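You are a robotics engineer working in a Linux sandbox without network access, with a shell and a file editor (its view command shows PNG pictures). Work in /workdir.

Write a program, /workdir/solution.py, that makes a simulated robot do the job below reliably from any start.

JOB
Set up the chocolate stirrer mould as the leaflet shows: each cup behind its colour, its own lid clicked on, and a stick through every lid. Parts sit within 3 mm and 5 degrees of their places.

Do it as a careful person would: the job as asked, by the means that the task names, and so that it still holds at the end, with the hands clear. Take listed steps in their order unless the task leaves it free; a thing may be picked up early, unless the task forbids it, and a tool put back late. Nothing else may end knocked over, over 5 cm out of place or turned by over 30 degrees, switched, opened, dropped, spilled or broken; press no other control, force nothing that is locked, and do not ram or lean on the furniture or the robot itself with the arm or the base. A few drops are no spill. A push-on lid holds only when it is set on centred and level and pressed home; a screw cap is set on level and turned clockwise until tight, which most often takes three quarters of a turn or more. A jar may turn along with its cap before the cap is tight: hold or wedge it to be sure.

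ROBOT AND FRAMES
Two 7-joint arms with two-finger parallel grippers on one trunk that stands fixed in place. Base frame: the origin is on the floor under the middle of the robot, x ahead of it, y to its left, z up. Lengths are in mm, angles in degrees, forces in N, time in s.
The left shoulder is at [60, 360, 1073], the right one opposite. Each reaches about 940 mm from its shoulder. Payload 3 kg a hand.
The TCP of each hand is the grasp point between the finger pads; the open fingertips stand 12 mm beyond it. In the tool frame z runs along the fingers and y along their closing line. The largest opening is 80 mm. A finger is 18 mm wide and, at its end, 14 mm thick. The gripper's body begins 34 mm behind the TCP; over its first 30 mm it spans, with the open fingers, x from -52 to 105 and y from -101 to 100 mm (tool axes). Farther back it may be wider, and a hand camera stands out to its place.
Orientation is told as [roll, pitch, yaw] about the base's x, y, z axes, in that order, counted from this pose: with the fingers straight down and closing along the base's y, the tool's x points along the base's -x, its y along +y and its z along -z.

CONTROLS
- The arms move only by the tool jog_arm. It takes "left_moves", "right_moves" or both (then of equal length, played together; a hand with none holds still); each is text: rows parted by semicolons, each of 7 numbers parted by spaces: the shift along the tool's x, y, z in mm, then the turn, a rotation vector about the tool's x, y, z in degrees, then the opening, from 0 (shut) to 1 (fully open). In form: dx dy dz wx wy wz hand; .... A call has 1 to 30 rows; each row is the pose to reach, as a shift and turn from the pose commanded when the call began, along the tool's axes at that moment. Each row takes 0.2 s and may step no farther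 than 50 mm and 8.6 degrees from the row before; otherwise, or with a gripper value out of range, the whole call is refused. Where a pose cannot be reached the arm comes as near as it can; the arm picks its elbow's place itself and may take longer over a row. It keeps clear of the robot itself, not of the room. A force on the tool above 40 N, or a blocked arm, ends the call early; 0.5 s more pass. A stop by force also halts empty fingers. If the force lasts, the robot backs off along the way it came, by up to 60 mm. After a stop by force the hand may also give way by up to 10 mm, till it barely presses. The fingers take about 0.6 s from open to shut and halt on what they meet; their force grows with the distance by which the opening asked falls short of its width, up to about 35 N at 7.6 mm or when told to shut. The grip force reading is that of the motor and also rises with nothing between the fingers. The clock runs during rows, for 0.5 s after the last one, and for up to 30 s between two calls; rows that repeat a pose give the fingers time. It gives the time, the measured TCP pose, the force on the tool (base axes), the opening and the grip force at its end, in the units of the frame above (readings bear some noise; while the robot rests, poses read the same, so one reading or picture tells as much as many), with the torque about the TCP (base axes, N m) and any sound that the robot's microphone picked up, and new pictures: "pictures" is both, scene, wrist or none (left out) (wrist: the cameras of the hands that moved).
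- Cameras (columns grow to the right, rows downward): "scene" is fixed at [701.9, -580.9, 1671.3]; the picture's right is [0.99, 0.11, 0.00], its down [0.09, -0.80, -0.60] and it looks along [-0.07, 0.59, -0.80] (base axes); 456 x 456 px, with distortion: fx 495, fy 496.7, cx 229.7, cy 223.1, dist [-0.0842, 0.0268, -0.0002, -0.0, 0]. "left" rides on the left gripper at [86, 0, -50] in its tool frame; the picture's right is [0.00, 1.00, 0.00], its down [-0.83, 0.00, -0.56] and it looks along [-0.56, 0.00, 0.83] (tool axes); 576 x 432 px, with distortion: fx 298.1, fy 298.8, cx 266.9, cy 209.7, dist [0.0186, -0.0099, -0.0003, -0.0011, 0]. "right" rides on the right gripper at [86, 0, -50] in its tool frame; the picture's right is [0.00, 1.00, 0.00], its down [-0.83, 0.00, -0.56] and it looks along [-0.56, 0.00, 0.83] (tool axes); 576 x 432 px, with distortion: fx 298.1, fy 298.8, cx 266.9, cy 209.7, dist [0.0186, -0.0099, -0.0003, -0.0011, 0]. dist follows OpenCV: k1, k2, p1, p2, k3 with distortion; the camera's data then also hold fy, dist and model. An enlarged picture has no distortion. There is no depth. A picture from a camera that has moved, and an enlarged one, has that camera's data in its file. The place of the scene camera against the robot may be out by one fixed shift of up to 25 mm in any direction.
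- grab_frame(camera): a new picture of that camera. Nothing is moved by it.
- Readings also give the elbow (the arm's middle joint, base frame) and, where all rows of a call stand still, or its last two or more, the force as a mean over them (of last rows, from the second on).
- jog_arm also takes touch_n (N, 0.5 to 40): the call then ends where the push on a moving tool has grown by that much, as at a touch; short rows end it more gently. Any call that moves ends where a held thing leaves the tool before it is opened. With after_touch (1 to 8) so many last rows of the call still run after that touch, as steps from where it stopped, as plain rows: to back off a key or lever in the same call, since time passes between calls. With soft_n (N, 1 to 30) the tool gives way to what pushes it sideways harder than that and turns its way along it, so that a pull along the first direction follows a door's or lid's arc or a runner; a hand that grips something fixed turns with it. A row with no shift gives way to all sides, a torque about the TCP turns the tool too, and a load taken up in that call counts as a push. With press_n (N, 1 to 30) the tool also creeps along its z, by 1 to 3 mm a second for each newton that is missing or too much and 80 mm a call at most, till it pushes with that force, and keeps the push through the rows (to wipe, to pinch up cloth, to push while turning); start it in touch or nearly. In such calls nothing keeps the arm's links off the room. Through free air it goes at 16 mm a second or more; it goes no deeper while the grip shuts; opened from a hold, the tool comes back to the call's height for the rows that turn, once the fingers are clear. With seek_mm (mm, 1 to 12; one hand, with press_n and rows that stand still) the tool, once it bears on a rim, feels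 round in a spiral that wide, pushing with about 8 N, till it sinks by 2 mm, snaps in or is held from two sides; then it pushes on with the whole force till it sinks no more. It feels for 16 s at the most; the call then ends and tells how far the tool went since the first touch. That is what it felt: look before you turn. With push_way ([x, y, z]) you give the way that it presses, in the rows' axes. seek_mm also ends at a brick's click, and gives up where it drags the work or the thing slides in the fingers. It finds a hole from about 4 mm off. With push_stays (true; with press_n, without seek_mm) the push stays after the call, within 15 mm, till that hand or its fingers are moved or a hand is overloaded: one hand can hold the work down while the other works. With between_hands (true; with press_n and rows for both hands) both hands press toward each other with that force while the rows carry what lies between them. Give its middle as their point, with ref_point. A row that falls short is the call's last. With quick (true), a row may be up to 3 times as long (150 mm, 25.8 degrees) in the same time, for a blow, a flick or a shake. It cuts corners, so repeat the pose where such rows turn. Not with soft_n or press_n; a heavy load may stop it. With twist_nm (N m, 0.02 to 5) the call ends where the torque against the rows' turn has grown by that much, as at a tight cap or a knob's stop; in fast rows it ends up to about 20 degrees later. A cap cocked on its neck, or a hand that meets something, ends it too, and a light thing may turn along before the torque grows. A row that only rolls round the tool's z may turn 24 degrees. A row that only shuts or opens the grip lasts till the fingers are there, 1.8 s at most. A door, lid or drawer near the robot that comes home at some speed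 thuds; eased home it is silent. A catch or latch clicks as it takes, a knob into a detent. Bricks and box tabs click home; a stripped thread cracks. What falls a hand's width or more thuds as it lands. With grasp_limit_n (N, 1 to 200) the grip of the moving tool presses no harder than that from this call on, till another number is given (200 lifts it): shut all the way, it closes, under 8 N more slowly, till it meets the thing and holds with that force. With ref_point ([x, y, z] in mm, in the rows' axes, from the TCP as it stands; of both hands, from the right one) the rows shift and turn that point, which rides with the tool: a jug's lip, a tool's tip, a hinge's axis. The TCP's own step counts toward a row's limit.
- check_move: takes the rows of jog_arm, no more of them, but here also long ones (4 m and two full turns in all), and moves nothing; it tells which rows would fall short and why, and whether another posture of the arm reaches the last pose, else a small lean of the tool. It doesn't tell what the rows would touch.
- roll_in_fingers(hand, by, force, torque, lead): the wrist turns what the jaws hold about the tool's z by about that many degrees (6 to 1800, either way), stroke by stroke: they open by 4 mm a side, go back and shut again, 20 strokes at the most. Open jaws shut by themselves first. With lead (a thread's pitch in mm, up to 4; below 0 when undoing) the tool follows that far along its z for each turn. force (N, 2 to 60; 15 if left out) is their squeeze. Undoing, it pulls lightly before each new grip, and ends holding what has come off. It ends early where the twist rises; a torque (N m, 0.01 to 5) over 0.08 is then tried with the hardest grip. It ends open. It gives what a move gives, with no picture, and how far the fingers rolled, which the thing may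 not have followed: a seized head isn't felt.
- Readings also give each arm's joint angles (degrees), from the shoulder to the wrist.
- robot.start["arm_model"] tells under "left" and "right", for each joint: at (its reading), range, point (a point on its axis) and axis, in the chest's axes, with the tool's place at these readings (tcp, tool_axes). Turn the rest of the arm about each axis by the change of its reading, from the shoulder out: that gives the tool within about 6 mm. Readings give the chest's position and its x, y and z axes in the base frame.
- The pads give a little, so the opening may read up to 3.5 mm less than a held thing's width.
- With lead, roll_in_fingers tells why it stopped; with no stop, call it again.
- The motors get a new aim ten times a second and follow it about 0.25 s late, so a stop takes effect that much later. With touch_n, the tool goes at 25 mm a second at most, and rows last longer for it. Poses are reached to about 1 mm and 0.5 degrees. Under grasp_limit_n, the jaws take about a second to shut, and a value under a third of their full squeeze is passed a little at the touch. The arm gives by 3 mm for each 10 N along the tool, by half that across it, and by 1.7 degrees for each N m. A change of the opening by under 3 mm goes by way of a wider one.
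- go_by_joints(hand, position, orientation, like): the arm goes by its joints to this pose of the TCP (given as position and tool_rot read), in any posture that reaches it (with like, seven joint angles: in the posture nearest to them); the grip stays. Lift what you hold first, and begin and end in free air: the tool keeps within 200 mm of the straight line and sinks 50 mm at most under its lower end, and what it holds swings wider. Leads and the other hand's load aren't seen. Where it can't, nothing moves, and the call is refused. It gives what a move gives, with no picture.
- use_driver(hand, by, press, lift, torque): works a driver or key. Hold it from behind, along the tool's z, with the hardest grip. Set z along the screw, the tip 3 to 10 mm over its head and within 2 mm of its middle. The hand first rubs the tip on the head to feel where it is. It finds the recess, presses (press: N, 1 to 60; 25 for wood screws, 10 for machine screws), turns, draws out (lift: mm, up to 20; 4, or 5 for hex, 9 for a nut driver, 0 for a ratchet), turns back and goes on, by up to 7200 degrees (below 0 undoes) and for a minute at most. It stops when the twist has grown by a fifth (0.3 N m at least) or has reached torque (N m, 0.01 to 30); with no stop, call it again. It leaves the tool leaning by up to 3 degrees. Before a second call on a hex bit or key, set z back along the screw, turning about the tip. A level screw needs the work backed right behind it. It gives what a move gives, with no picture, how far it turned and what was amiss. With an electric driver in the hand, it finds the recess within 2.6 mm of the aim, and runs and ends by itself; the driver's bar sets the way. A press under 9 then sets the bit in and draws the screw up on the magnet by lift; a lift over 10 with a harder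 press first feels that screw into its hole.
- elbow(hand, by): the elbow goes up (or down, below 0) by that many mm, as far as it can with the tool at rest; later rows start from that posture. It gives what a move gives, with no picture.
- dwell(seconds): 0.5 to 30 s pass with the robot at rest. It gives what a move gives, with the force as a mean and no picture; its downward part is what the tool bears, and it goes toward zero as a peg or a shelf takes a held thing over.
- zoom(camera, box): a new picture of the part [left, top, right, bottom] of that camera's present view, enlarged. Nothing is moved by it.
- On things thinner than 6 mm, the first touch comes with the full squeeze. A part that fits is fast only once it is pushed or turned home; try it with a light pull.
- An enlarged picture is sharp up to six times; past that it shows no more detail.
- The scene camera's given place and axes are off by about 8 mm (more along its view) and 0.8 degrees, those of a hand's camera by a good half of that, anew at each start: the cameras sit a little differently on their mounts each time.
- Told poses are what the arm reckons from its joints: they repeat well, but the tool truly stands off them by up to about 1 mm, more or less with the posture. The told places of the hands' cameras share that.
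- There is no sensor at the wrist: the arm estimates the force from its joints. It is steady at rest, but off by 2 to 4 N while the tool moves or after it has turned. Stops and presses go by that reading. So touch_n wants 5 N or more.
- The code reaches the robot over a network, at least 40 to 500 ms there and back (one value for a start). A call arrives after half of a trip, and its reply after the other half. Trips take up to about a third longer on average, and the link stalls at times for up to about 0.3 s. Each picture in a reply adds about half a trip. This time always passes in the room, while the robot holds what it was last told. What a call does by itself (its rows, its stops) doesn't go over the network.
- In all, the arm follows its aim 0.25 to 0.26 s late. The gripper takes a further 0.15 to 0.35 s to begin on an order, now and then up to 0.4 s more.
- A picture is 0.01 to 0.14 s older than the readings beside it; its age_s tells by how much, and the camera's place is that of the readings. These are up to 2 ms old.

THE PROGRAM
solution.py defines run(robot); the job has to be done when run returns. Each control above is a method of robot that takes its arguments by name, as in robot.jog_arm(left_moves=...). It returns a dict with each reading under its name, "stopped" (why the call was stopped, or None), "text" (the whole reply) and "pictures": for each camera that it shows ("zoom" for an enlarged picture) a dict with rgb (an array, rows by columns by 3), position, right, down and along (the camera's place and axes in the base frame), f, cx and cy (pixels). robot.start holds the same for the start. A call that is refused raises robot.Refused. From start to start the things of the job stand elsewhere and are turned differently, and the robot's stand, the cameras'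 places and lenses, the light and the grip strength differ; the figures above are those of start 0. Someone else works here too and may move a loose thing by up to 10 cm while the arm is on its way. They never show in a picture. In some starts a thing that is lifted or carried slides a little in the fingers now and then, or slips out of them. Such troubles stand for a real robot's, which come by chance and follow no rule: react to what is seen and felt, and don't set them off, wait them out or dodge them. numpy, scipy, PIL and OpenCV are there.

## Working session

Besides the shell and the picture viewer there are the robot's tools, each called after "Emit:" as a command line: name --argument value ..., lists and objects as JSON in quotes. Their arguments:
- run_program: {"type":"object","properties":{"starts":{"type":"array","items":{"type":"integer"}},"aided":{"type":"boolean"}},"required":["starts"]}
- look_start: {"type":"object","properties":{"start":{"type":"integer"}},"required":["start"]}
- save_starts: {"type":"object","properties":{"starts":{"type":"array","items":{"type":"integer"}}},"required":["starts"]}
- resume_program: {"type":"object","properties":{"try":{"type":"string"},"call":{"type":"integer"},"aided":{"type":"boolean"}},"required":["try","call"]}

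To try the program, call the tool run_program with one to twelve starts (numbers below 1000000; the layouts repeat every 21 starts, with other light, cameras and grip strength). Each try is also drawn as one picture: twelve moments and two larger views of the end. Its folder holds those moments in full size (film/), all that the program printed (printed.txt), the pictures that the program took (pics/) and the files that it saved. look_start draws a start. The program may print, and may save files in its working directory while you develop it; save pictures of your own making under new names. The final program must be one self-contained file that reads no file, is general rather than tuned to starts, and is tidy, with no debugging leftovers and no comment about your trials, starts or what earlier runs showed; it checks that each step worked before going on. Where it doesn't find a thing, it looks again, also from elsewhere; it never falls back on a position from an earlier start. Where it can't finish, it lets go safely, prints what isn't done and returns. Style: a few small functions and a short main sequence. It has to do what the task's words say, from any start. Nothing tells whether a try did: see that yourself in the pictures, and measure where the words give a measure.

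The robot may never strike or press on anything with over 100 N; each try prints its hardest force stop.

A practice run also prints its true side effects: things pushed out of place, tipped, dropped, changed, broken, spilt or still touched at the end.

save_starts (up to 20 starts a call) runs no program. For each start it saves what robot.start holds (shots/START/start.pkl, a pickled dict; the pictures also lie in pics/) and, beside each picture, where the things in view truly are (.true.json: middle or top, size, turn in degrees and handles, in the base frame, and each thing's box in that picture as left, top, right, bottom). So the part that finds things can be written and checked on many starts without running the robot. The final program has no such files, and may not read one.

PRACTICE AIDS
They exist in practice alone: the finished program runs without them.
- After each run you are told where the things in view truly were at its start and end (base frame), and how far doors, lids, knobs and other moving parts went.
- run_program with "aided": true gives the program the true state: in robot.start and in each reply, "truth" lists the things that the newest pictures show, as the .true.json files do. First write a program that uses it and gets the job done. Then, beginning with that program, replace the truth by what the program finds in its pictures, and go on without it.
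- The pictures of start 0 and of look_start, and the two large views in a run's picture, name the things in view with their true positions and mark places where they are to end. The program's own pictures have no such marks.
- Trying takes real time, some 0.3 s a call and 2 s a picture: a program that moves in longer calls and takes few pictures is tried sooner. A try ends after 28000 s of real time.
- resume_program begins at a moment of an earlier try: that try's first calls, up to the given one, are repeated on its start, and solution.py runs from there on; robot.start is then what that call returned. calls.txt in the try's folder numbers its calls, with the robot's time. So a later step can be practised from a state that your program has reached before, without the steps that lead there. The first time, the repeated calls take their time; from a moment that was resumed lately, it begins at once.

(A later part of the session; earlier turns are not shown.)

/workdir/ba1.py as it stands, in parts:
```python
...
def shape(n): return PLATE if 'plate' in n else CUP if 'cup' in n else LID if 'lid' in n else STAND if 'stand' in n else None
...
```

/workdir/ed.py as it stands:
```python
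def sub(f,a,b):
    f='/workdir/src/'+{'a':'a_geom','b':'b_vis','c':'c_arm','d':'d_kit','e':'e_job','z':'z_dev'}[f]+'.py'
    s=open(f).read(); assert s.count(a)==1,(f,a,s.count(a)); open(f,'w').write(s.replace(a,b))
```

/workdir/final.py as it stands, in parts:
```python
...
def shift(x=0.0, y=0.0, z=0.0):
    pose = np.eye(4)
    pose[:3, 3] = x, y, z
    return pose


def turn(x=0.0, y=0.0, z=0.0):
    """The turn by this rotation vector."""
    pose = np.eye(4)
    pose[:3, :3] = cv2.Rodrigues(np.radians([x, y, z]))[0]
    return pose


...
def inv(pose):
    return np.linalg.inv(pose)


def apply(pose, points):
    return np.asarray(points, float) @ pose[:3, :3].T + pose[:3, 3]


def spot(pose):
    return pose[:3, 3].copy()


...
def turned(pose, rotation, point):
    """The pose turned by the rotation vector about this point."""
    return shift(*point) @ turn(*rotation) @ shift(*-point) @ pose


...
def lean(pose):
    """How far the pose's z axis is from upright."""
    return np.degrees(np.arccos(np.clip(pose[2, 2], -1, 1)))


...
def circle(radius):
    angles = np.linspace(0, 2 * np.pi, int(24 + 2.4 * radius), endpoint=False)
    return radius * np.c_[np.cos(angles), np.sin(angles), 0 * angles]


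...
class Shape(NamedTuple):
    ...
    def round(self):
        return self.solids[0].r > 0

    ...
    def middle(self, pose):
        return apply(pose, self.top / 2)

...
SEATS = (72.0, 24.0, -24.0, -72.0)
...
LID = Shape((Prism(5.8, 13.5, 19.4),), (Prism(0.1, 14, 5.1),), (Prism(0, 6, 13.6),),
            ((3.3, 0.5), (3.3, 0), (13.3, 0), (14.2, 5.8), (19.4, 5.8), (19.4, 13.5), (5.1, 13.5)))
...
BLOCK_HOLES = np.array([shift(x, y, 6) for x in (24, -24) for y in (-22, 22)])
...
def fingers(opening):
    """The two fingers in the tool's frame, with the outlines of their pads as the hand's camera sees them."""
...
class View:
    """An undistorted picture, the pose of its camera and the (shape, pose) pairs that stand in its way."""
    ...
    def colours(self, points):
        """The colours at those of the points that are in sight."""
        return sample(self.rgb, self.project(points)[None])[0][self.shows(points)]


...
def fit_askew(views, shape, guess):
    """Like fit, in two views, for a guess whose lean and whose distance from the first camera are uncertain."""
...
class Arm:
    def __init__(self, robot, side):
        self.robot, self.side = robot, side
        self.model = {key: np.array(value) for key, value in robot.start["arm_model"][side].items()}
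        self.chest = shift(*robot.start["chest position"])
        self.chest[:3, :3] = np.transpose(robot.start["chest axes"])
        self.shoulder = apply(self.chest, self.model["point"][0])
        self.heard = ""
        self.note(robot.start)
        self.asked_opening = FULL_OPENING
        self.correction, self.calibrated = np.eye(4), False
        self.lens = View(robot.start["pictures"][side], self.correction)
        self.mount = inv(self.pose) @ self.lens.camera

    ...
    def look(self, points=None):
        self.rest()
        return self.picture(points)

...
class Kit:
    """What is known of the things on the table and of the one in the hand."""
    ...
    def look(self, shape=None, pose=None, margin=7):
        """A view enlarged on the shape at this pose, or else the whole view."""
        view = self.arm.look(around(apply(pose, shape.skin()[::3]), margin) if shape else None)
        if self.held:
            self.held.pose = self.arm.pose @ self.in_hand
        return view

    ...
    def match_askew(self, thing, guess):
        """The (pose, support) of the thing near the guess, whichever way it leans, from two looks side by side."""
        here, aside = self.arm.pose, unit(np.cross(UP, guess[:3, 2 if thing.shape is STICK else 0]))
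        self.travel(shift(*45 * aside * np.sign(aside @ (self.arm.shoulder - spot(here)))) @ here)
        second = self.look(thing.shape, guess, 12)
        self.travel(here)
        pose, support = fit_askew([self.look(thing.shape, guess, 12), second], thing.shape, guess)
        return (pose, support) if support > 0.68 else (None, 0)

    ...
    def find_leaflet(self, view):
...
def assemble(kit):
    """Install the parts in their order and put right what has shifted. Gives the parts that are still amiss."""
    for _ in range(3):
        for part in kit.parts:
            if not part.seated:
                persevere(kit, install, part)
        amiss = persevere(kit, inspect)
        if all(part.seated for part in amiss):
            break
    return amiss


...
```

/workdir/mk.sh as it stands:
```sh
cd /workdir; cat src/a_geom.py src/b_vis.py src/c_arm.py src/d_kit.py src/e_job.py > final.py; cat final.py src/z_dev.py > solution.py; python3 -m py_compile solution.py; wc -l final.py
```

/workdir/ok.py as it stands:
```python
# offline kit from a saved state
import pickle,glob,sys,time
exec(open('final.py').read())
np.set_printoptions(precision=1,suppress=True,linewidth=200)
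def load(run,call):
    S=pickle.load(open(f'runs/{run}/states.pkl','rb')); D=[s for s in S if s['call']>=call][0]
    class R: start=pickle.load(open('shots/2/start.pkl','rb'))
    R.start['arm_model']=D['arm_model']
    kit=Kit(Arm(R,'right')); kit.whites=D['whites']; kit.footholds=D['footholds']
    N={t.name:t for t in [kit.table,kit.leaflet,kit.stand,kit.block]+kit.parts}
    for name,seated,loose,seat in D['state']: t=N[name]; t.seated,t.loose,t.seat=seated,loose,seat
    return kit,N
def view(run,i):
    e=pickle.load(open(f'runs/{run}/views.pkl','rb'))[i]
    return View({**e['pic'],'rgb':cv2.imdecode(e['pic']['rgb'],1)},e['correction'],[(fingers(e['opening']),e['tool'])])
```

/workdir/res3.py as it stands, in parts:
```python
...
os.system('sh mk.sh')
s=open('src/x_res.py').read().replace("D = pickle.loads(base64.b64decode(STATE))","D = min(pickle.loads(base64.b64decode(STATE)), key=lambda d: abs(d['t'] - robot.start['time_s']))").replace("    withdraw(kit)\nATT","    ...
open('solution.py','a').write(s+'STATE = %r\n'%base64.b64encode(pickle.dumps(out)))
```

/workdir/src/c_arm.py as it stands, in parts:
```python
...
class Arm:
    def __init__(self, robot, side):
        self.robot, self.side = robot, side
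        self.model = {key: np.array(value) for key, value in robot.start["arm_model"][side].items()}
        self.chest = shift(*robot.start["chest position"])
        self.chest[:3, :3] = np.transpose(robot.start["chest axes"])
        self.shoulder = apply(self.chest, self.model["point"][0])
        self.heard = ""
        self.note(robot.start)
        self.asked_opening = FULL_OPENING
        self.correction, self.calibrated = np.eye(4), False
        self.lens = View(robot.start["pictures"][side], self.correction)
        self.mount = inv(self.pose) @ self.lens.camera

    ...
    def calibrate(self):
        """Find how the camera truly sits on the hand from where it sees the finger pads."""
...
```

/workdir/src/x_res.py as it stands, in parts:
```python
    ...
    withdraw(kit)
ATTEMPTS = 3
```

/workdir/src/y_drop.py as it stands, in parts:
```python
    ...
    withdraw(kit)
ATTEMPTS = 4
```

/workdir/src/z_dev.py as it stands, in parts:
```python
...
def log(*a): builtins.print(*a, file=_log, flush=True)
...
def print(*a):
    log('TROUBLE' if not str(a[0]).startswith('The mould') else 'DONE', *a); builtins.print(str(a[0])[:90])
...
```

Emit:
run_program --starts '[72,73,74,75,76,77,78,79,82,83,84]'

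```text
start 72: the program ran to its end; ended at 921 s after 649 calls; force stops 0; side effects: none; picture: runs/065_start72/film.png
truly, at the start (base frame, mm): mould stand middle [733.0, -68.0, 878.0], turned -55.0 degrees; four-hole plate middle [653.0, -125.0, 855.0], turned -45.0 degrees; brown mould cup middle [562.0, -169.0, 869.0], turned -35.0 degrees; wooden stirrer stick middle [522.0, 36.0, 901.0], turned -37.0 degrees; cream mould cup middle [435.0, -36.0, 869.0], turned -64.0 degrees; wooden stirrer stick middle [561.0, 7.0, 901.0], turned -37.0 degrees; orange mould cup middle [607.0, -215.0, 869.0], turned -43.0 degrees; wooden stirrer stick middle [496.0, 1.0, 901.0], turned -37.0 degrees; green mould cup middle [492.0, -83.0, 869.0], turned -59.0 degrees; wooden stirrer stick middle [534.0, -28.0, 901.0], turned -37.0 degrees; brown mould lid middle [814.0, -258.0, 857.0], turned 145.0 degrees; cream mould lid middle [890.0, -220.0, 857.0], turned -37.0 degrees; orange mould lid middle [652.0, -257.0, 857.0], turned -46.0 degrees; green mould lid middle [723.0, -284.0, 857.0], turned -154.0 degrees; stick block middle [528.0, 4.0, 864.0], turned -37.0 degrees; leaflet middle [836.0, 58.0, 983.0], turned -45.0 degrees
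truly, at the end (base frame, mm): mould stand middle [733.0, -68.0, 878.0], turned -55.0 degrees; four-hole plate middle [733.0, -68.0, 895.0], turned -55.0 degrees; brown mould cup middle [691.0, -8.0, 889.0], turned -89.0 degrees; wooden stirrer stick middle [775.0, -126.0, 919.0], turned -61.0 degrees; cream mould cup middle [720.0, -47.0, 889.0], turned -130.0 degrees; wooden stirrer stick middle [720.0, -47.0, 919.0], turned -45.0 degrees; orange mould cup middle [747.0, -87.0, 889.0], turned -83.0 degrees; wooden stirrer stick middle [747.0, -87.0, 919.0], turned -57.0 degrees; green mould cup middle [775.0, -126.0, 889.0], turned -101.0 degrees; wooden stirrer stick middle [691.0, -8.0, 919.0], turned -50.0 degrees; brown mould lid middle [691.0, -8.0, 910.0], turned 98.0 degrees; cream mould lid middle [720.0, -47.0, 910.0], turned -70.0 degrees; orange mould lid middle [747.0, -87.0, 910.0], turned -80.0 degrees; green mould lid middle [775.0, -126.0, 910.0], turned -162.0 degrees; stick block middle [528.0, 3.0, 864.0], turned -36.0 degrees; leaflet middle [836.0, 58.0, 983.0], turned -45.0 degrees
Setback: the brown cup is not where it was expected
Setback: stopped in row 13 (right hand): the held thing left the tool; the commanded pose is now the measured one
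The mould is set up.

start 73: the program ran to its end; ended at 1913 s after 1408 calls; force stops 0; side effects: none; picture: runs/065_start73/film.png
truly, at the start (base frame, mm): mould stand middle [724.0, 11.0, 878.0], turned -53.0 degrees; four-hole plate middle [641.0, -58.0, 855.0], turned -44.0 degrees; brown mould cup middle [566.0, -95.0, 869.0], turned -38.0 degrees; wooden stirrer stick middle [514.0, 115.0, 901.0], turned -43.0 degrees; cream mould cup middle [436.0, 26.0, 869.0], turned -36.0 degrees; wooden stirrer stick middle [549.0, 82.0, 901.0], turned -43.0 degrees; orange mould cup middle [622.0, -143.0, 869.0], turned 10.0 degrees; wooden stirrer stick middle [484.0, 82.0, 901.0], turned -43.0 degrees; green mould cup middle [491.0, -17.0, 869.0], turned -50.0 degrees; wooden stirrer stick middle [519.0, 50.0, 901.0], turned -43.0 degrees; brown mould lid middle [797.0, -170.0, 857.0], turned -153.0 degrees; cream mould lid middle [859.0, -133.0, 857.0], turned -66.0 degrees; orange mould lid middle [670.0, -199.0, 857.0], turned -158.0 degrees; green mould lid middle [750.0, -251.0, 857.0], turned -61.0 degrees; stick block middle [517.0, 82.0, 864.0], turned -43.0 degrees; leaflet middle [836.0, 128.0, 983.0], turned -45.0 degrees
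truly, at the end (base frame, mm): mould stand middle [724.0, 11.0, 878.0], turned -53.0 degrees; four-hole plate middle [723.0, 11.0, 895.0], turned -53.0 degrees; brown mould cup middle [679.0, 69.0, 889.0], turned -88.0 degrees; wooden stirrer stick middle [514.0, 115.0, 901.0], turned -43.0 degrees; cream mould cup middle [708.0, 31.0, 889.0], turned -104.0 degrees; wooden stirrer stick middle [549.0, 82.0, 901.0], turned -43.0 degrees; orange mould cup middle [737.0, -7.0, 889.0], turned -35.0 degrees; wooden stirrer stick middle [484.0, 82.0, 901.0], turned -43.0 degrees; green mould cup middle [765.0, -46.0, 889.0], turned -98.0 degrees; wooden stirrer stick middle [519.0, 50.0, 901.0], turned -43.0 degrees; brown mould lid middle [797.0, -170.0, 857.0], turned -154.0 degrees; cream mould lid middle [708.0, 32.0, 916.0], turned -95.0 degrees; orange mould lid middle [737.0, -7.0, 910.0], turned 163.0 degrees; green mould lid middle [765.0, -46.0, 910.0], turned -75.0 degrees; stick block middle [517.0, 82.0, 864.0], turned -43.0 degrees; leaflet middle [836.0, 128.0, 983.0], turned -45.0 degrees
Setback: stopped in row 8 (right hand): the held thing left the tool; the commanded pose is now the measured one
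Setback: the cream lid is not where it was expected
Setback: the cream lid is not where it was expected
Setback: the cream lid is not where it was expected
Setback: the cream lid is not where it was expected
Setback: the cream lid is not where it was expected
Setback: the cream lid is not where it was expected
Setback: the cream lid is not where it was expected
Giving up: a step failed again and again
Not in place: cream lid, brown lid, stick for the green lid, stick for the orange lid, stick for the cream lid, stick for the brown lid

start 74: the program ran to its end; ended at 699 s after 537 calls; force stops 0; side effects: none; picture: runs/065_start74/film.png
truly, at the start (base frame, mm): mould stand middle [746.0, -77.0, 878.0], turned -41.0 degrees; four-hole plate middle [653.0, -129.0, 855.0], turned -43.0 degrees; brown mould cup middle [552.0, -152.0, 869.0], turned -12.0 degrees; wooden stirrer stick middle [504.0, 58.0, 901.0], turned -21.0 degrees; cream mould cup middle [440.0, -31.0, 869.0], turned -63.0 degrees; wooden stirrer stick middle [549.0, 41.0, 901.0], turned -21.0 degrees; orange mould cup middle [602.0, -212.0, 869.0], turned 178.0 degrees; wooden stirrer stick middle [488.0, 17.0, 901.0], turned -21.0 degrees; green mould cup middle [515.0, -93.0, 869.0], turned -50.0 degrees; wooden stirrer stick middle [533.0, 0.0, 901.0], turned -21.0 degrees; brown mould lid middle [765.0, -240.0, 857.0], turned -50.0 degrees; cream mould lid middle [871.0, -220.0, 857.0], turned -42.0 degrees; orange mould lid middle [671.0, -249.0, 857.0], turned -37.0 degrees; green mould lid middle [713.0, -301.0, 857.0], turned 171.0 degrees; leaflet middle [835.0, 61.0, 983.0], turned -46.0 degrees; stick block middle [519.0, 29.0, 864.0], turned -21.0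 degrees
truly, at the end (base frame, mm): mould stand middle [746.0, -77.0, 878.0], turned -41.0 degrees; four-hole plate middle [746.0, -76.0, 895.0], turned -41.0 degrees; brown mould cup middle [692.0, -29.0, 889.0], turned -47.0 degrees; wooden stirrer stick middle [764.0, -92.0, 919.0], turned -40.0 degrees; cream mould cup middle [728.0, -60.0, 889.0], turned -116.0 degrees; wooden stirrer stick middle [729.0, -60.0, 919.0], turned -35.0 degrees; orange mould cup middle [764.0, -92.0, 889.0], turned 153.0 degrees; wooden stirrer stick middle [800.0, -123.0, 919.0], turned -43.0 degrees; green mould cup middle [800.0, -123.0, 889.0], turned -86.0 degrees; wooden stirrer stick middle [692.0, -29.0, 919.0], turned -29.0 degrees; brown mould lid middle [692.0, -29.0, 910.0], turned -71.0 degrees; cream mould lid middle [728.0, -60.0, 910.0], turned -43.0 degrees; orange mould lid middle [764.0, -92.0, 910.0], turned -57.0 degrees; green mould lid middle [800.0, -123.0, 910.0], turned 174.0 degrees; stick block middle [518.0, 30.0, 864.0], turned -21.0 degrees; leaflet middle [835.0, 61.0, 983.0], turned -46.0 degrees
Setback: the green cup is not where it was expected
The mould is set up.

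start 75: the program ran to its end; ended at 713 s after 501 calls; force stops 0; side effects: none; picture: runs/065_start75/film.png
truly, at the start (base frame, mm): mould stand middle [740.0, -26.0, 878.0], turned -43.0 degrees; four-hole plate middle [686.0, -86.0, 855.0], turned -43.0 degrees; brown mould cup middle [596.0, -99.0, 869.0], turned 151.0 degrees; wooden stirrer stick middle [559.0, 84.0, 901.0], turned -37.0 degrees; cream mould cup middle [488.0, -4.0, 869.0], turned -20.0 degrees; wooden stirrer stick middle [598.0, 55.0, 901.0], turned -37.0 degrees; orange mould cup middle [623.0, -163.0, 869.0], turned -34.0 degrees; wooden stirrer stick middle [533.0, 48.0, 901.0], turned -37.0 degrees; green mould cup middle [528.0, -64.0, 869.0], turned -46.0 degrees; wooden stirrer stick middle [571.0, 19.0, 901.0], turned -37.0 degrees; brown mould lid middle [820.0, -219.0, 857.0], turned 177.0 degrees; cream mould lid middle [917.0, -196.0, 857.0], turned -41.0 degrees; orange mould lid middle [713.0, -242.0, 857.0], turned -40.0 degrees; green mould lid middle [782.0, -281.0, 857.0], turned -49.0 degrees; stick block middle [565.0, 52.0, 864.0], turned -37.0 degrees; leaflet middle [878.0, 74.0, 983.0], turned -44.0 degrees
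truly, at the end (base frame, mm): mould stand middle [740.0, -26.0, 878.0], turned -43.0 degrees; four-hole plate middle [741.0, -27.0, 895.0], turned -43.0 degrees; brown mould cup middle [688.0, 22.0, 889.0], turned 112.0 degrees; wooden stirrer stick middle [794.0, -75.0, 919.0], turned -58.0 degrees; cream mould cup middle [723.0, -10.0, 889.0], turned -70.0 degrees; wooden stirrer stick middle [724.0, -10.0, 919.0], turned -49.0 degrees; orange mould cup middle [758.0, -43.0, 889.0], turned -66.0 degrees; wooden stirrer stick middle [758.0, -43.0, 919.0], turned -55.0 degrees; green mould cup middle [794.0, -75.0, 889.0], turned -76.0 degrees; wooden stirrer stick middle [688.0, 22.0, 919.0], turned -45.0 degrees; brown mould lid middle [688.0, 22.0, 910.0], turned 153.0 degrees; cream mould lid middle [723.0, -10.0, 910.0], turned -61.0 degrees; orange mould lid middle [758.0, -43.0, 910.0], turned -66.0 degrees; green mould lid middle [794.0, -75.0, 910.0], turned -47.0 degrees; stick block middle [565.0, 52.0, 864.0], turned -37.0 degrees; leaflet middle [878.0, 74.0, 983.0], turned -44.0 degrees
The mould is set up.

start 76: the program ran to its end; ended at 875 s after 562 calls; force stops 0; side effects: none; picture: runs/065_start76/film.png
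truly, at the start (base frame, mm): mould stand middle [762.0, -34.0, 878.0], turned -49.0 degrees; four-hole plate middle [692.0, -104.0, 855.0], turned -45.0 degrees; brown mould cup middle [602.0, -120.0, 869.0], turned -42.0 degrees; wooden stirrer stick middle [554.0, 86.0, 901.0], turned -49.0 degrees; cream mould cup middle [499.0, -27.0, 869.0], turned 177.0 degrees; wooden stirrer stick middle [586.0, 50.0, 901.0], turned -49.0 degrees; orange mould cup middle [658.0, -170.0, 869.0], turned -18.0 degrees; wooden stirrer stick middle [521.0, 58.0, 901.0], turned -49.0 degrees; green mould cup middle [550.0, -71.0, 869.0], turned -50.0 degrees; wooden stirrer stick middle [552.0, 21.0, 901.0], turned -49.0 degrees; brown mould lid middle [810.0, -236.0, 857.0], turned -34.0 degrees; cream mould lid middle [930.0, -166.0, 857.0], turned -164.0 degrees; orange mould lid middle [719.0, -229.0, 857.0], turned -18.0 degrees; green mould lid middle [776.0, -309.0, 857.0], turned -26.0 degrees; leaflet middle [843.0, 114.0, 983.0], turned -47.0 degrees; stick block middle [553.0, 54.0, 864.0], turned -49.0 degrees
truly, at the end (base frame, mm): mould stand middle [762.0, -33.0, 878.0], turned -49.0 degrees; four-hole plate middle [763.0, -33.0, 895.0], turned -49.0 degrees; brown mould cup middle [716.0, 21.0, 889.0], turned -95.0 degrees; wooden stirrer stick middle [810.0, -87.0, 919.0], turned -70.0 degrees; cream mould cup middle [746.0, -15.0, 889.0], turned 124.0 degrees; wooden stirrer stick middle [746.0, -15.0, 919.0], turned -61.0 degrees; orange mould cup middle [778.0, -51.0, 889.0], turned -54.0 degrees; wooden stirrer stick middle [779.0, -51.0, 919.0], turned -67.0 degrees; green mould cup middle [810.0, -87.0, 889.0], turned -83.0 degrees; wooden stirrer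 stick middle [716.0, 21.0, 919.0], turned -57.0 degrees; brown mould lid middle [716.0, 21.0, 910.0], turned -71.0 degrees; cream mould lid middle [746.0, -15.0, 910.0], turned 170.0 degrees; orange mould lid middle [778.0, -51.0, 910.0], turned -46.0 degrees; green mould lid middle [810.0, -87.0, 910.0], turned -31.0 degrees; stick block middle [553.0, 54.0, 864.0], turned -49.0 degrees; leaflet middle [843.0, 114.0, 983.0], turned -47.0 degrees
Setback: stopped in row 8 (right hand): the held thing left the tool; the commanded pose is now the measured one
Setback: stopped in row 12 (right hand): the held thing left the tool; the commanded pose is now the measured one
The mould is set up.

start 77: the program ran to its end; ended at 920 s after 544 calls; force stops 0; side effects: none; picture: runs/065_start77/film.png
truly, at the start (base frame, mm): mould stand middle [743.0, 42.0, 878.0], turned -42.0 degrees; four-hole plate middle [683.0, -18.0, 855.0], turned -41.0 degrees; brown mould cup middle [590.0, -35.0, 869.0], turned -32.0 degrees; wooden stirrer stick middle [597.0, 224.0, 901.0], turned -48.0 degrees; cream mould cup middle [523.0, 102.0, 869.0], turned -71.0 degrees; wooden stirrer stick middle [629.0, 188.0, 901.0], turned -48.0 degrees; orange mould cup middle [629.0, -88.0, 869.0], turned -34.0 degrees; wooden stirrer stick middle [564.0, 195.0, 901.0], turned -48.0 degrees; green mould cup middle [498.0, 24.0, 869.0], turned -46.0 degrees; wooden stirrer stick middle [596.0, 159.0, 901.0], turned -48.0 degrees; brown mould lid middle [833.0, -202.0, 857.0], turned -55.0 degrees; cream mould lid middle [895.0, -114.0, 857.0], turned -67.0 degrees; orange mould lid middle [671.0, -141.0, 857.0], turned -54.0 degrees; green mould lid middle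 [764.0, -185.0, 857.0], turned -34.0 degrees; stick block middle [597.0, 192.0, 864.0], turned -48.0 degrees; leaflet middle [888.0, 145.0, 983.0], turned -46.0 degrees
truly, at the end (base frame, mm): mould stand middle [743.0, 42.0, 878.0], turned -42.0 degrees; four-hole plate middle [743.0, 42.0, 895.0], turned -42.0 degrees; brown mould cup middle [690.0, 90.0, 889.0], turned -74.0 degrees; wooden stirrer stick middle [797.0, -5.0, 919.0], turned -69.0 degrees; cream mould cup middle [726.0, 59.0, 889.0], turned -127.0 degrees; wooden stirrer stick middle [726.0, 59.0, 919.0], turned -60.0 degrees; orange mould cup middle [761.0, 27.0, 889.0], turned -63.0 degrees; wooden stirrer stick middle [762.0, 27.0, 919.0], turned -70.0 degrees; green mould cup middle [797.0, -6.0, 889.0], turned -84.0 degrees; wooden stirrer stick middle [690.0, 90.0, 919.0], turned -57.0 degrees; brown mould lid middle [690.0, 90.0, 910.0], turned -80.0 degrees; cream mould lid middle [726.0, 59.0, 910.0], turned -64.0 degrees; orange mould lid middle [761.0, 27.0, 910.0], turned -89.0 degrees; green mould lid middle [797.0, -6.0, 910.0], turned 59.0 degrees; stick block middle [596.0, 192.0, 864.0], turned -48.0 degrees; leaflet middle [888.0, 145.0, 983.0], turned -46.0 degrees
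Setback: stopped in row 10 (right hand): the held thing left the tool; the commanded pose is now the measured one
The mould is set up.

start 78: the program ran to its end; ended at 845 s after 508 calls; force stops 0; side effects: none; picture: runs/065_start78/film.png
truly, at the start (base frame, mm): mould stand middle [755.0, 60.0, 878.0], turned -41.0 degrees; four-hole plate middle [694.0, -17.0, 855.0], turned -42.0 degrees; brown mould cup middle [619.0, -56.0, 869.0], turned -172.0 degrees; wooden stirrer stick middle [557.0, 183.0, 901.0], turned -51.0 degrees; cream mould cup middle [498.0, 98.0, 869.0], turned -44.0 degrees; wooden stirrer stick middle [587.0, 146.0, 901.0], turned -51.0 degrees; orange mould cup middle [673.0, -98.0, 869.0], turned -36.0 degrees; wooden stirrer stick middle [523.0, 155.0, 901.0], turned -51.0 degrees; green mould cup middle [533.0, 42.0, 869.0], turned -60.0 degrees; wooden stirrer stick middle [553.0, 118.0, 901.0], turned -51.0 degrees; brown mould lid middle [854.0, -170.0, 857.0], turned -65.0 degrees; cream mould lid middle [886.0, -81.0, 857.0], turned -9.0 degrees; orange mould lid middle [704.0, -156.0, 857.0], turned -29.0 degrees; green mould lid middle [765.0, -220.0, 857.0], turned -72.0 degrees; stick block middle [555.0, 150.0, 864.0], turned -51.0 degrees; leaflet middle [871.0, 164.0, 983.0], turned -45.0 degrees
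truly, at the end (base frame, mm): mould stand middle [755.0, 60.0, 878.0], turned -41.0 degrees; four-hole plate middle [755.0, 60.0, 895.0], turned -41.0 degrees; brown mould cup middle [701.0, 108.0, 889.0], turned 148.0 degrees; wooden stirrer stick middle [809.0, 13.0, 919.0], turned -71.0 degrees; cream mould cup middle [737.0, 76.0, 889.0], turned -98.0 degrees; wooden stirrer stick middle [737.0, 76.0, 919.0], turned -59.0 degrees; orange mould cup middle [774.0, 44.0, 889.0], turned -71.0 degrees; wooden stirrer stick middle [773.0, 44.0, 919.0], turned -69.0 degrees; green mould cup middle [809.0, 13.0, 889.0], turned -124.0 degrees; wooden stirrer stick middle [701.0, 108.0, 919.0], turned -59.0 degrees; brown mould lid middle [701.0, 108.0, 910.0], turned -87.0 degrees; cream mould lid middle [737.0, 76.0, 910.0], turned -64.0 degrees; orange mould lid middle [774.0, 44.0, 910.0], turned -64.0 degrees; green mould lid middle [809.0, 13.0, 910.0], turned -74.0 degrees; stick block middle [555.0, 150.0, 864.0], turned -51.0 degrees; leaflet middle [871.0, 164.0, 983.0], turned -45.0 degrees
Setback: the orange lid is not where it was expected
The mould is set up.

start 79: the program ran to its end; ended at 720 s after 523 calls; force stops 0; side effects: none; picture: runs/065_start79/film.png
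truly, at the start (base frame, mm): mould stand middle [794.0, 27.0, 878.0], turned -45.0 degrees; four-hole plate middle [733.0, -48.0, 855.0], turned -55.0 degrees; brown mould cup middle [642.0, -96.0, 869.0], turned -21.0 degrees; wooden stirrer stick middle [581.0, 150.0, 901.0], turned -44.0 degrees; cream mould cup middle [520.0, 24.0, 869.0], turned 66.0 degrees; wooden stirrer stick middle [616.0, 117.0, 901.0], turned -44.0 degrees; orange mould cup middle [694.0, -133.0, 869.0], turned 46.0 degrees; wooden stirrer stick middle [551.0, 119.0, 901.0], turned -44.0 degrees; green mould cup middle [563.0, -25.0, 869.0], turned -49.0 degrees; wooden stirrer stick middle [585.0, 85.0, 901.0], turned -44.0 degrees; brown mould lid middle [849.0, -175.0, 857.0], turned 22.0 degrees; cream mould lid middle [913.0, -140.0, 857.0], turned -54.0 degrees; orange mould lid middle [740.0, -182.0, 857.0], turned -55.0 degrees; green mould lid middle [823.0, -264.0, 857.0], turned -23.0 degrees; stick block middle [583.0, 118.0, 864.0], turned -44.0 degrees; leaflet middle [906.0, 128.0, 983.0], turned -45.0 degrees
truly, at the end (base frame, mm): mould stand middle [794.0, 27.0, 878.0], turned -45.0 degrees; four-hole plate middle [794.0, 28.0, 895.0], turned -45.0 degrees; brown mould cup middle [744.0, 79.0, 889.0], turned -62.0 degrees; wooden stirrer stick middle [844.0, -24.0, 919.0], turned -63.0 degrees; cream mould cup middle [778.0, 45.0, 889.0], turned 12.0 degrees; wooden stirrer stick middle [777.0, 45.0, 919.0], turned -54.0 degrees; orange mould cup middle [811.0, 11.0, 889.0], turned 13.0 degrees; wooden stirrer stick middle [811.0, 11.0, 919.0], turned -60.0 degrees; green mould cup middle [844.0, -24.0, 889.0], turned -63.0 degrees; wooden stirrer stick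 middle [744.0, 79.0, 919.0], turned -51.0 degrees; brown mould lid middle [744.0, 79.0, 910.0], turned -3.0 degrees; cream mould lid middle [778.0, 45.0, 910.0], turned -93.0 degrees; orange mould lid middle [811.0, 11.0, 910.0], turned -85.0 degrees; green mould lid middle [844.0, -24.0, 910.0], turned -22.0 degrees; stick block middle [583.0, 118.0, 864.0], turned -44.0 degrees; leaflet middle [906.0, 128.0, 983.0], turned -45.0 degrees
The mould is set up.

start 82: the program ran to its end; ended at 883 s after 558 calls; force stops 0; side effects: none; picture: runs/065_start82/film.png
truly, at the start (base frame, mm): mould stand middle [736.0, -89.0, 878.0], turned -48.0 degrees; four-hole plate middle [699.0, -182.0, 855.0], turned -43.0 degrees; brown mould cup middle [586.0, -176.0, 869.0], turned -47.0 degrees; wooden stirrer stick middle [614.0, 67.0, 901.0], turned -45.0 degrees; cream mould cup middle [501.0, -29.0, 869.0], turned -11.0 degrees; wooden stirrer stick middle [647.0, 33.0, 901.0], turned -45.0 degrees; orange mould cup middle [633.0, -239.0, 869.0], turned -24.0 degrees; wooden stirrer stick middle [582.0, 36.0, 901.0], turned -45.0 degrees; green mould cup middle [539.0, -114.0, 869.0], turned -30.0 degrees; wooden stirrer stick middle [616.0, 2.0, 901.0], turned -45.0 degrees; brown mould lid middle [820.0, -306.0, 857.0], turned -43.0 degrees; cream mould lid middle [849.0, -225.0, 857.0], turned -72.0 degrees; orange mould lid middle [719.0, -300.0, 857.0], turned -51.0 degrees; green mould lid middle [790.0, -365.0, 857.0], turned -48.0 degrees; stick block middle [615.0, 35.0, 864.0], turned -45.0 degrees; leaflet middle [872.0, 1.0, 983.0], turned -44.0 degrees
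truly, at the end (base frame, mm): mould stand middle [736.0, -89.0, 878.0], turned -48.0 degrees; four-hole plate middle [736.0, -89.0, 895.0], turned -48.0 degrees; brown mould cup middle [688.0, -34.0, 889.0], turned -87.0 degrees; wooden stirrer stick middle [785.0, -143.0, 919.0], turned -66.0 degrees; cream mould cup middle [720.0, -70.0, 889.0], turned -64.0 degrees; wooden stirrer stick middle [721.0, -71.0, 919.0], turned -54.0 degrees; orange mould cup middle [752.0, -106.0, 889.0], turned -54.0 degrees; wooden stirrer stick middle [753.0, -106.0, 919.0], turned -63.0 degrees; green mould cup middle [785.0, -142.0, 889.0], turned -57.0 degrees; wooden stirrer stick middle [688.0, -34.0, 919.0], turned -51.0 degrees; brown mould lid middle [688.0, -34.0, 910.0], turned -64.0 degrees; cream mould lid middle [720.0, -70.0, 910.0], turned -83.0 degrees; orange mould lid middle [752.0, -106.0, 910.0], turned -75.0 degrees; green mould lid middle [785.0, -142.0, 910.0], turned -51.0 degrees; stick block middle [615.0, 35.0, 864.0], turned -45.0 degrees; leaflet middle [872.0, 1.0, 983.0], turned -44.0 degrees
Setback: the green cup is not where it was expected
The mould is set up.

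start 83: the program ran to its end; ended at 796 s after 537 calls; force stops 0; side effects: none; picture: runs/065_start83/film.png
truly, at the start (base frame, mm): mould stand middle [743.0, -19.0, 878.0], turned -49.0 degrees; four-hole plate middle [688.0, -90.0, 855.0], turned -45.0 degrees; brown mould cup middle [599.0, -117.0, 869.0], turned -29.0 degrees; wooden stirrer stick middle [591.0, 142.0, 901.0], turned -35.0 degrees; cream mould cup middle [507.0, 37.0, 869.0], turned -68.0 degrees; wooden stirrer stick middle [631.0, 115.0, 901.0], turned -35.0 degrees; orange mould cup middle [651.0, -156.0, 869.0], turned -40.0 degrees; wooden stirrer stick middle [566.0, 106.0, 901.0], turned -35.0 degrees; green mould cup middle [546.0, -53.0, 869.0], turned 107.0 degrees; wooden stirrer stick middle [606.0, 78.0, 901.0], turned -35.0 degrees; brown mould lid middle [820.0, -236.0, 857.0], turned -40.0 degrees; cream mould lid middle [872.0, -154.0, 857.0], turned -69.0 degrees; orange mould lid middle [722.0, -232.0, 857.0], turned 19.0 degrees; green mould lid middle [797.0, -314.0, 857.0], turned 137.0 degrees; stick block middle [598.0, 110.0, 864.0], turned -35.0 degrees
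truly, at the end (base frame, mm): mould stand middle [743.0, -19.0, 878.0], turned -49.0 degrees; four-hole plate middle [743.0, -18.0, 895.0], turned -48.0 degrees; brown mould cup middle [694.0, 36.0, 889.0], turned -71.0 degrees; wooden stirrer stick middle [791.0, -72.0, 919.0], turned -57.0 degrees; cream mould cup middle [727.0, 0.0, 889.0], turned -128.0 degrees; wooden stirrer stick middle [727.0, 0.0, 919.0], turned -46.0 degrees; orange mould cup middle [759.0, -36.0, 889.0], turned -73.0 degrees; wooden stirrer stick middle [759.0, -36.0, 919.0], turned -55.0 degrees; green mould cup middle [791.0, -72.0, 889.0], turned 71.0 degrees; wooden stirrer stick middle [694.0, 37.0, 919.0], turned -38.0 degrees; brown mould lid middle [694.0, 36.0, 910.0], turned -67.0 degrees; cream mould lid middle [727.0, 0.0, 910.0], turned -85.0 degrees; orange mould lid middle [759.0, -36.0, 910.0], turned -7.0 degrees; green mould lid middle [791.0, -72.0, 910.0], turned 137.0 degrees; stick block middle [598.0, 110.0, 864.0], turned -34.0 degrees; leaflet middle [871.0, 76.0, 983.0], turned -43.0 degrees
The mould is set up.

start 84: the program ran to its end; ended at 726 s after 546 calls; force stops 0; side effects: none; picture: runs/065_start84/film.png
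truly, at the start (base frame, mm): mould stand middle [764.0, -36.0, 878.0], turned -39.0 degrees; four-hole plate middle [688.0, -90.0, 855.0], turned -45.0 degrees; brown mould cup middle [594.0, -127.0, 869.0], turned -37.0 degrees; wooden stirrer stick middle [596.0, 115.0, 901.0], turned -54.0 degrees; cream mould cup middle [502.0, 25.0, 869.0], turned -70.0 degrees; wooden stirrer stick middle [624.0, 76.0, 901.0], turned -54.0 degrees; orange mould cup middle [657.0, -173.0, 869.0], turned -32.0 degrees; wooden stirrer stick middle [560.0, 89.0, 901.0], turned -54.0 degrees; green mould cup middle [558.0, -61.0, 869.0], turned -38.0 degrees; wooden stirrer stick middle [589.0, 50.0, 901.0], turned -54.0 degrees; brown mould lid middle [823.0, -250.0, 857.0], turned -61.0 degrees; cream mould lid middle [931.0, -148.0, 857.0], turned -54.0 degrees; orange mould lid middle [715.0, -220.0, 857.0], turned -61.0 degrees; green mould lid middle [751.0, -281.0, 857.0], turned -6.0 degrees; stick block middle [592.0, 82.0, 864.0], turned -54.0 degrees; leaflet middle [838.0, 112.0, 983.0], turned -45.0 degrees
truly, at the end (base frame, mm): mould stand middle [764.0, -36.0, 878.0], turned -39.0 degrees; four-hole plate middle [764.0, -35.0, 895.0], turned -39.0 degrees; brown mould cup middle [709.0, 11.0, 889.0], turned -72.0 degrees; wooden stirrer stick middle [821.0, -81.0, 919.0], turned -77.0 degrees; cream mould cup middle [745.0, -20.0, 889.0], turned -121.0 degrees; wooden stirrer stick middle [746.0, -20.0, 919.0], turned -64.0 degrees; orange mould cup middle [784.0, -50.0, 889.0], turned -59.0 degrees; wooden stirrer stick middle [784.0, -50.0, 919.0], turned -72.0 degrees; green mould cup middle [821.0, -81.0, 889.0], turned -63.0 degrees; wooden stirrer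 stick middle [709.0, 11.0, 919.0], turned -61.0 degrees; brown mould lid middle [709.0, 11.0, 910.0], turned -80.0 degrees; cream mould lid middle [745.0, -20.0, 910.0], turned -77.0 degrees; orange mould lid middle [784.0, -50.0, 910.0], turned -81.0 degrees; green mould lid middle [821.0, -81.0, 910.0], turned -3.0 degrees; stick block middle [592.0, 83.0, 864.0], turned -54.0 degrees; leaflet middle [838.0, 112.0, 983.0], turned -45.0 degrees
Setback: the orange cup is not where it was expected
The mould is set up.
```

```bash
cd /workdir; grep -v " zoom" runs/065_start73/calls.txt | awk '$1>300 && $1<520 {printf "%s:%s:%s ", $1,int($2),substr($4,1,3)}'; echo; ls runs/065_start73/pics/*.png | wc -l; python3 - <<'EOF'
import glob,cv2,numpy as np,json
F=sorted(glob.glob('/workdir/runs/065_start73/pics/*.png'),key=lambda f:int(f.split('/')[-1].split('_')[0]))
print([f.split('/')[-1].split('_')[0] for f in F[:3]+F[-12:]])
P=np.array([708,32,916.]); ims=[]; last=None
for f in F[::-1]:
    j=json.load(open(f[:-4]+'.json')); j=j.get('camera',j) if isinstance(j.get('camera'),dict) else j
    d=P-j['position']; z=d@j['along']; u=d@j['right']/z*j['f']+j['cx']; v=d@j['down']/z*j['f']+j['cy']
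    im=cv2.imread(f); h,w=im.shape[:2]
    if abs(u-w/2)<w/5 and abs(v-h/2)<h/4 and j['f']>600 and (last is None or np.abs(np.subtract(last,j['position'])).max()>5):
        last=j['position']; im=cv2.resize(im,(400,300)); cv2.putText(im,f.split('/')[-1][:4]+str(np.round(last).astype(int)),(8,22),0,0.6,(0,0,255),2); ims.append(im)
    if len(ims)==6: break
ims+=[np.zeros((300,400,3),np.uint8)]*6
cv2.imwrite('/workdir/pics/lid73.png',np.vstack([np.hstack(ims[i:i+3]) for i in (0,3)]))
EOF
```

```text
301:438:jog 302:439:jog 303:440:dwe 305:443:jog 306:444:dwe 307:447:jog 308:450:jog 309:451:dwe 328:461:jog 329:462:dwe 339:470:jog 340:471:dwe 354:479:jog 355:480:dwe 374:489:jog 375:490:dwe 395:529:jog 396:530:dwe 398:532:jog 399:533:dwe 401:536:jog 402:537:dwe 404:539:jog 405:540:dwe 407:544:jog 408:545:dwe 410:547:jog 411:548:dwe 413:551:jog 414:552:dwe 416:554:jog 417:555:dwe 419:558:jog 420:559:dwe 422:561:jog 423:562:dwe 425:566:jog 426:567:dwe 428:569:jog 429:570:dwe 431:581:jog 432:583:jog 433:584:dwe 435:586:jog 436:588:dwe 438:591:jog 439:593:jog 440:594:dwe 442:596:jog 443:597:dwe 445:602:jog 446:606:jog 447:607:dwe 464:618:jog 465:619:dwe 479:627:jog 480:628:dwe 499:637:jog 500:638:dwe 510:645:jog 511:646:dwe 
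794
['000', '000', '000', '1426', '1430', '1433', '1437', '1440', '1453', '1457', '1458', '1461', '1469', '1472', '1475']
```

View /workdir/pics/lid73.png

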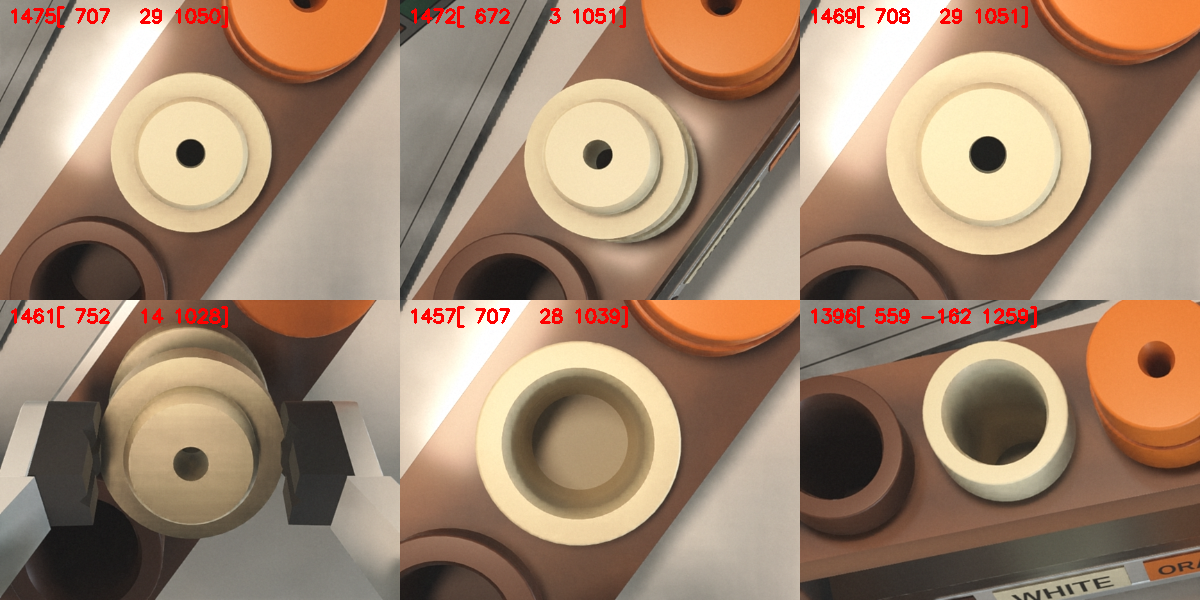

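```bash
cd /workdir; python3 - <<'EOF'
import glob,cv2,numpy as np,json
F=sorted(glob.glob('/workdir/runs/065_start73/pics/*.png'),key=lambda f:int(f.split('/')[-1].split('_')[0]))
ims=[]
for f in F:
    n=int(f.split('/')[-1].split('_')[0])
    j=json.load(open(f[:-4]+'.json')); j=j.get('camera',j) if isinstance(j.get('camera'),dict) else j
    if (325<n<720 or n>1330) and j['position'][2]<1120:
        im=cv2.resize(cv2.imread(f),(200,150)); cv2.putText(im,'%d %s'%(n,np.round(j['position']).astype(int)),(3,12),0,0.4,(0,0,255),1); ims.append(im)
print(len(ims))
ims+=[np.zeros((150,200,3),np.uint8)]*(-len(ims)%7)
cv2.imwrite('/workdir/pics/lid73b.png',np.vstack([np.hstack(ims[i:i+7]) for i in range(0,len(ims),7)]))
EOF
```

```text
23
```

View /workdir/pics/lid73b.png

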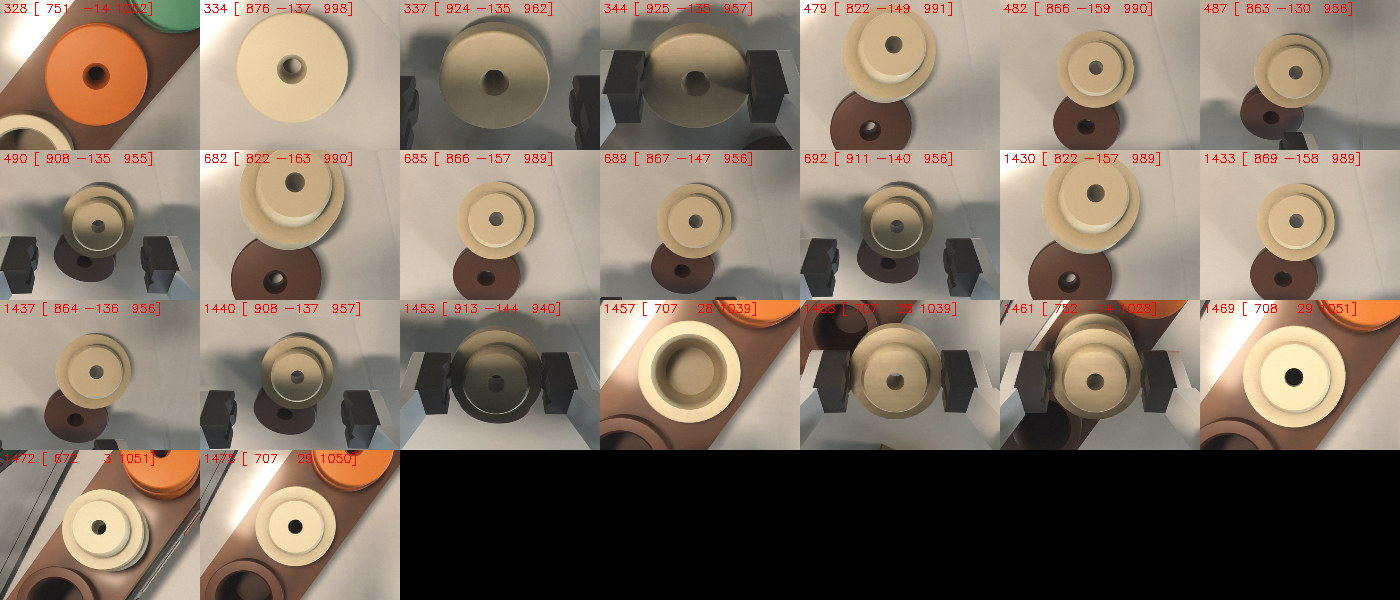

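Emit:
save_starts --starts '[73]'

```text
shots/73: start.pkl, pics/000_scene.true.json, pics/000_right.true.json, pics/000_left.true.json
```

```bash
cd /workdir; cat > t21.py <<'EOF'
from ok import *
import json
D='runs/065_start73/pics/'
F=sorted(glob.glob(D+'*zoom.png'),key=lambda f:int(f.split('/')[-1].split('_')[0]))
def pic(f):
    f=f if isinstance(f,str) else D+'%03d_zoom.png'%f
    j=json.load(open(f[:-4]+'.json')); j=j.get('camera',j) if isinstance(j.get('camera'),dict) else j
    return {**j,'rgb':cv2.imread(f)[...,::-1]}
class R:
    start=pickle.load(open('shots/73/start.pkl','rb')); q=iter(F)
    def zoom(**k): return {'pictures':{'zoom':pic(next(R.q))}}
arm=Arm(R,'right'); arm.pose=View(pic(F[0]),np.eye(4)).camera@inv(arm.mount); arm.still=True; arm.calibrate()
def V(n,op=48):
    p=pic(n); return View(p,arm.correction,[(fingers(op),View(p,np.eye(4)).camera@inv(arm.mount))])
PAIRS=[(482,479),(490,487),(685,682),(692,689),(1433,1430),(1440,1437)]
if __name__=='__main__':
    print(arm.calibrated)
    for a,b in PAIRS+[(1475,1472)]:
        vs=[V(a),V(b)]; m=np.array([826,-172,864.]) if a!=1475 else np.array([708,31,910.])
        for flip in (0,180):
            g=shift(*m)@turn(x=flip)@shift(z=-6.75); g=turned(g,np.array([0,3.,0]),m); t=time.time()
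            p,s=fit_askew(vs,LID,g); print(a,flip,LID.middle(p),'lean %.0f su %.2f'%(lean(p),s),'%.1fs'%(time.time()-t),end=' | ')
        print()
    # far pairs from the surveys
    P=np.array([826,-172,864.]); far=[]
    for f in F:
        j=json.load(open(f[:-4]+'.json')); d=P-j['position']; z=d@j['along']; u=d@j['right']/z*j['f']+j['cx']; v=d@j['down']/z*j['f']+j['cy']
        h,w=cv2.imread(f).shape[:2]; n=int(f.split('/')[-1].split('_')[0])
        if abs(u-w/2)<w/8 and abs(v-h/2)<h/8 and j['position'][2]>1150 and 400<n<480: print(n,np.round(j['position']),int(j['f']))
EOF
sleep 5; python3 t21.py
```

```text
True
482 0 [ 827.9 -164.1  858.1] lean 27 su 0.77 1.5s | 482 180 [ 830.5 -163.8  863.3] lean 154 su 0.87 1.6s | 
490 0 [ 826.9 -165.4  859.1] lean 57 su 0.58 1.4s | 490 180 [ 830.7 -163.8  862.8] lean 153 su 0.82 1.5s | 
685 0 [ 828.6 -164.1  857.6] lean 12 su 0.65 1.4s | 685 180 [ 830.4 -163.7  863.6] lean 154 su 0.90 1.4s | 
692 0 [ 828.1 -164.5  857.8] lean 26 su 0.66 1.3s | 692 180 [ 830.7 -163.7  863.3] lean 153 su 0.92 1.5s | 
1433 0 [ 828.9 -163.8  857.7] lean 12 su 0.58 1.3s | 1433 180 [ 830.4 -163.8  863.1] lean 154 su 0.87 1.4s | 
1440 0 [ 828.  -165.   859.8] lean 55 su 0.59 1.3s | 1440 180 [ 831.1 -163.8  863.4] lean 154 su 0.89 1.4s | 
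1475 0 [707.4  29.7 910.3] lean 4 su 0.64 1.3s | 1475 180 [707.6  29.7 915.6] lean 179 su 0.90 1.4s | 
408 [ 559. -163. 1260.] 1797
447 [ 614.  -69. 1280.] 1795
450 [ 659.  -73. 1280.] 1794
```

```bash
cd /workdir; python3 - <<'EOF'
from ed import sub
sub('d','''        pose, support = fit_askew([self.look(thing.shape, guess, 12), second], thing.shape, guess)
''','''        views = [self.look(thing.shape, guess, 12), second]
        guesses = [guess, guess @ shift(*LID.top) @ turn(x=180)] if thing.shape is LID else [guess]
        pose, support = max((fit_askew(views, thing.shape, start) for start in guesses), key=lambda f: f[1])
''')
EOF
sh mk.sh; awk 'length>120' final.py
cat > t22.py <<'EOF'
from ok import *
import re,multiprocessing as mp
def job(f):
    out=[]; L=[(int(m[0]),float(m[1])) for m in re.findall(r'match_askew v(\d+) LID .*? su ([\d.]+)/',open(f).read())]
    if not L: return out
    try: E=pickle.load(open(f.replace('log.txt','views.pkl'),'rb'))
    except Exception: return out
    for i,su in L[:8]:
        vs=[View({**e['pic'],'rgb':cv2.imdecode(e['pic']['rgb'],1)},e['correction'],[(fingers(e['opening']),e['tool'])]) for e in (E[i],E[i-1])]
        g=E[i]['fits'][0][1]
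        a,b=fit_askew(vs,LID,g),fit_askew(vs,LID,g@shift(*LID.top)@turn(x=180))
        out.append((f.split('/')[1],i,round(lean(a[0])),round(float(a[1]),2),round(lean(b[0])),round(float(b[1]),2)))
    return out
with mp.Pool(4) as p: R=sum(p.map(job,sorted(glob.glob('runs/0[45]*/log.txt'))),[])
print(len(R))
for r in R:
    if max(r[3],r[5])>0.64: print(*r,'<< FLIPS' if r[5]>max(r[3],0.68) else '')
EOF
OMP_NUM_THREADS=1 timeout 200 python3 t22.py
cat > t23.py <<'EOF'
from t21 import *
import base64
kit=Kit(arm); v=View(pic(F[3]),arm.correction)
whites=v.colours(apply(shift(641,-58,850),circle(140)))
kit.table.loose=shift(641,-58,850); kit.stand.loose=shift(723.5,11,850)@turn(z=-53); kit.block.loose=shift(517,82,850)@turn(z=-43)
kit.cups,kit.lids,kit.sticks=kit.cups[::-1],kit.lids[::-1],kit.sticks[::-1]
for c,x in zip(kit.cups,SEATS): c.seat=shift(x,0,-20)
for p in [kit.plate]+kit.cups+kit.lids[:2]: p.seated=True
kit.lids[3].loose=shift(797,-170,850)
for s,h in zip(kit.sticks,kit.block.pose@BLOCK_HOLES): s.loose=h
kit.find_leaflet(v); print(spot(kit.leaflet.pose),np.median(whites,axis=0))
S=dict(state=[(t.name,t.seated,t.loose,t.seat) for t in [kit.table,kit.leaflet,kit.stand,kit.block]+kit.parts],whites=whites,correction=arm.correction,arm_model=R.start['arm_model'],skip=[],
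 footholds=[np.array(p,float) for p in [(641,-58),(566,-95),(436,26),(622,-143),(491,-17),(797,-170),(859,-133),(670,-199),(750,-251)]])
s=open('src/x_res.py').read().replace('for part in kit.parts:\n        if part.seated','for part in kit.lids:\n        if part.seated').replace('ATTEMPTS = 3','ATTEMPTS = 4')
open('solution.py','a').write(s+'STATE = %r\n'%base64.b64encode(pickle.dumps(S)))
EOF
python3 t23.py
```

```text
1344 final.py
10
058_start49 161 38 0.67 147 0.41 
[764.3  58.1 850. ] [191.8 178.2 163.5]
```

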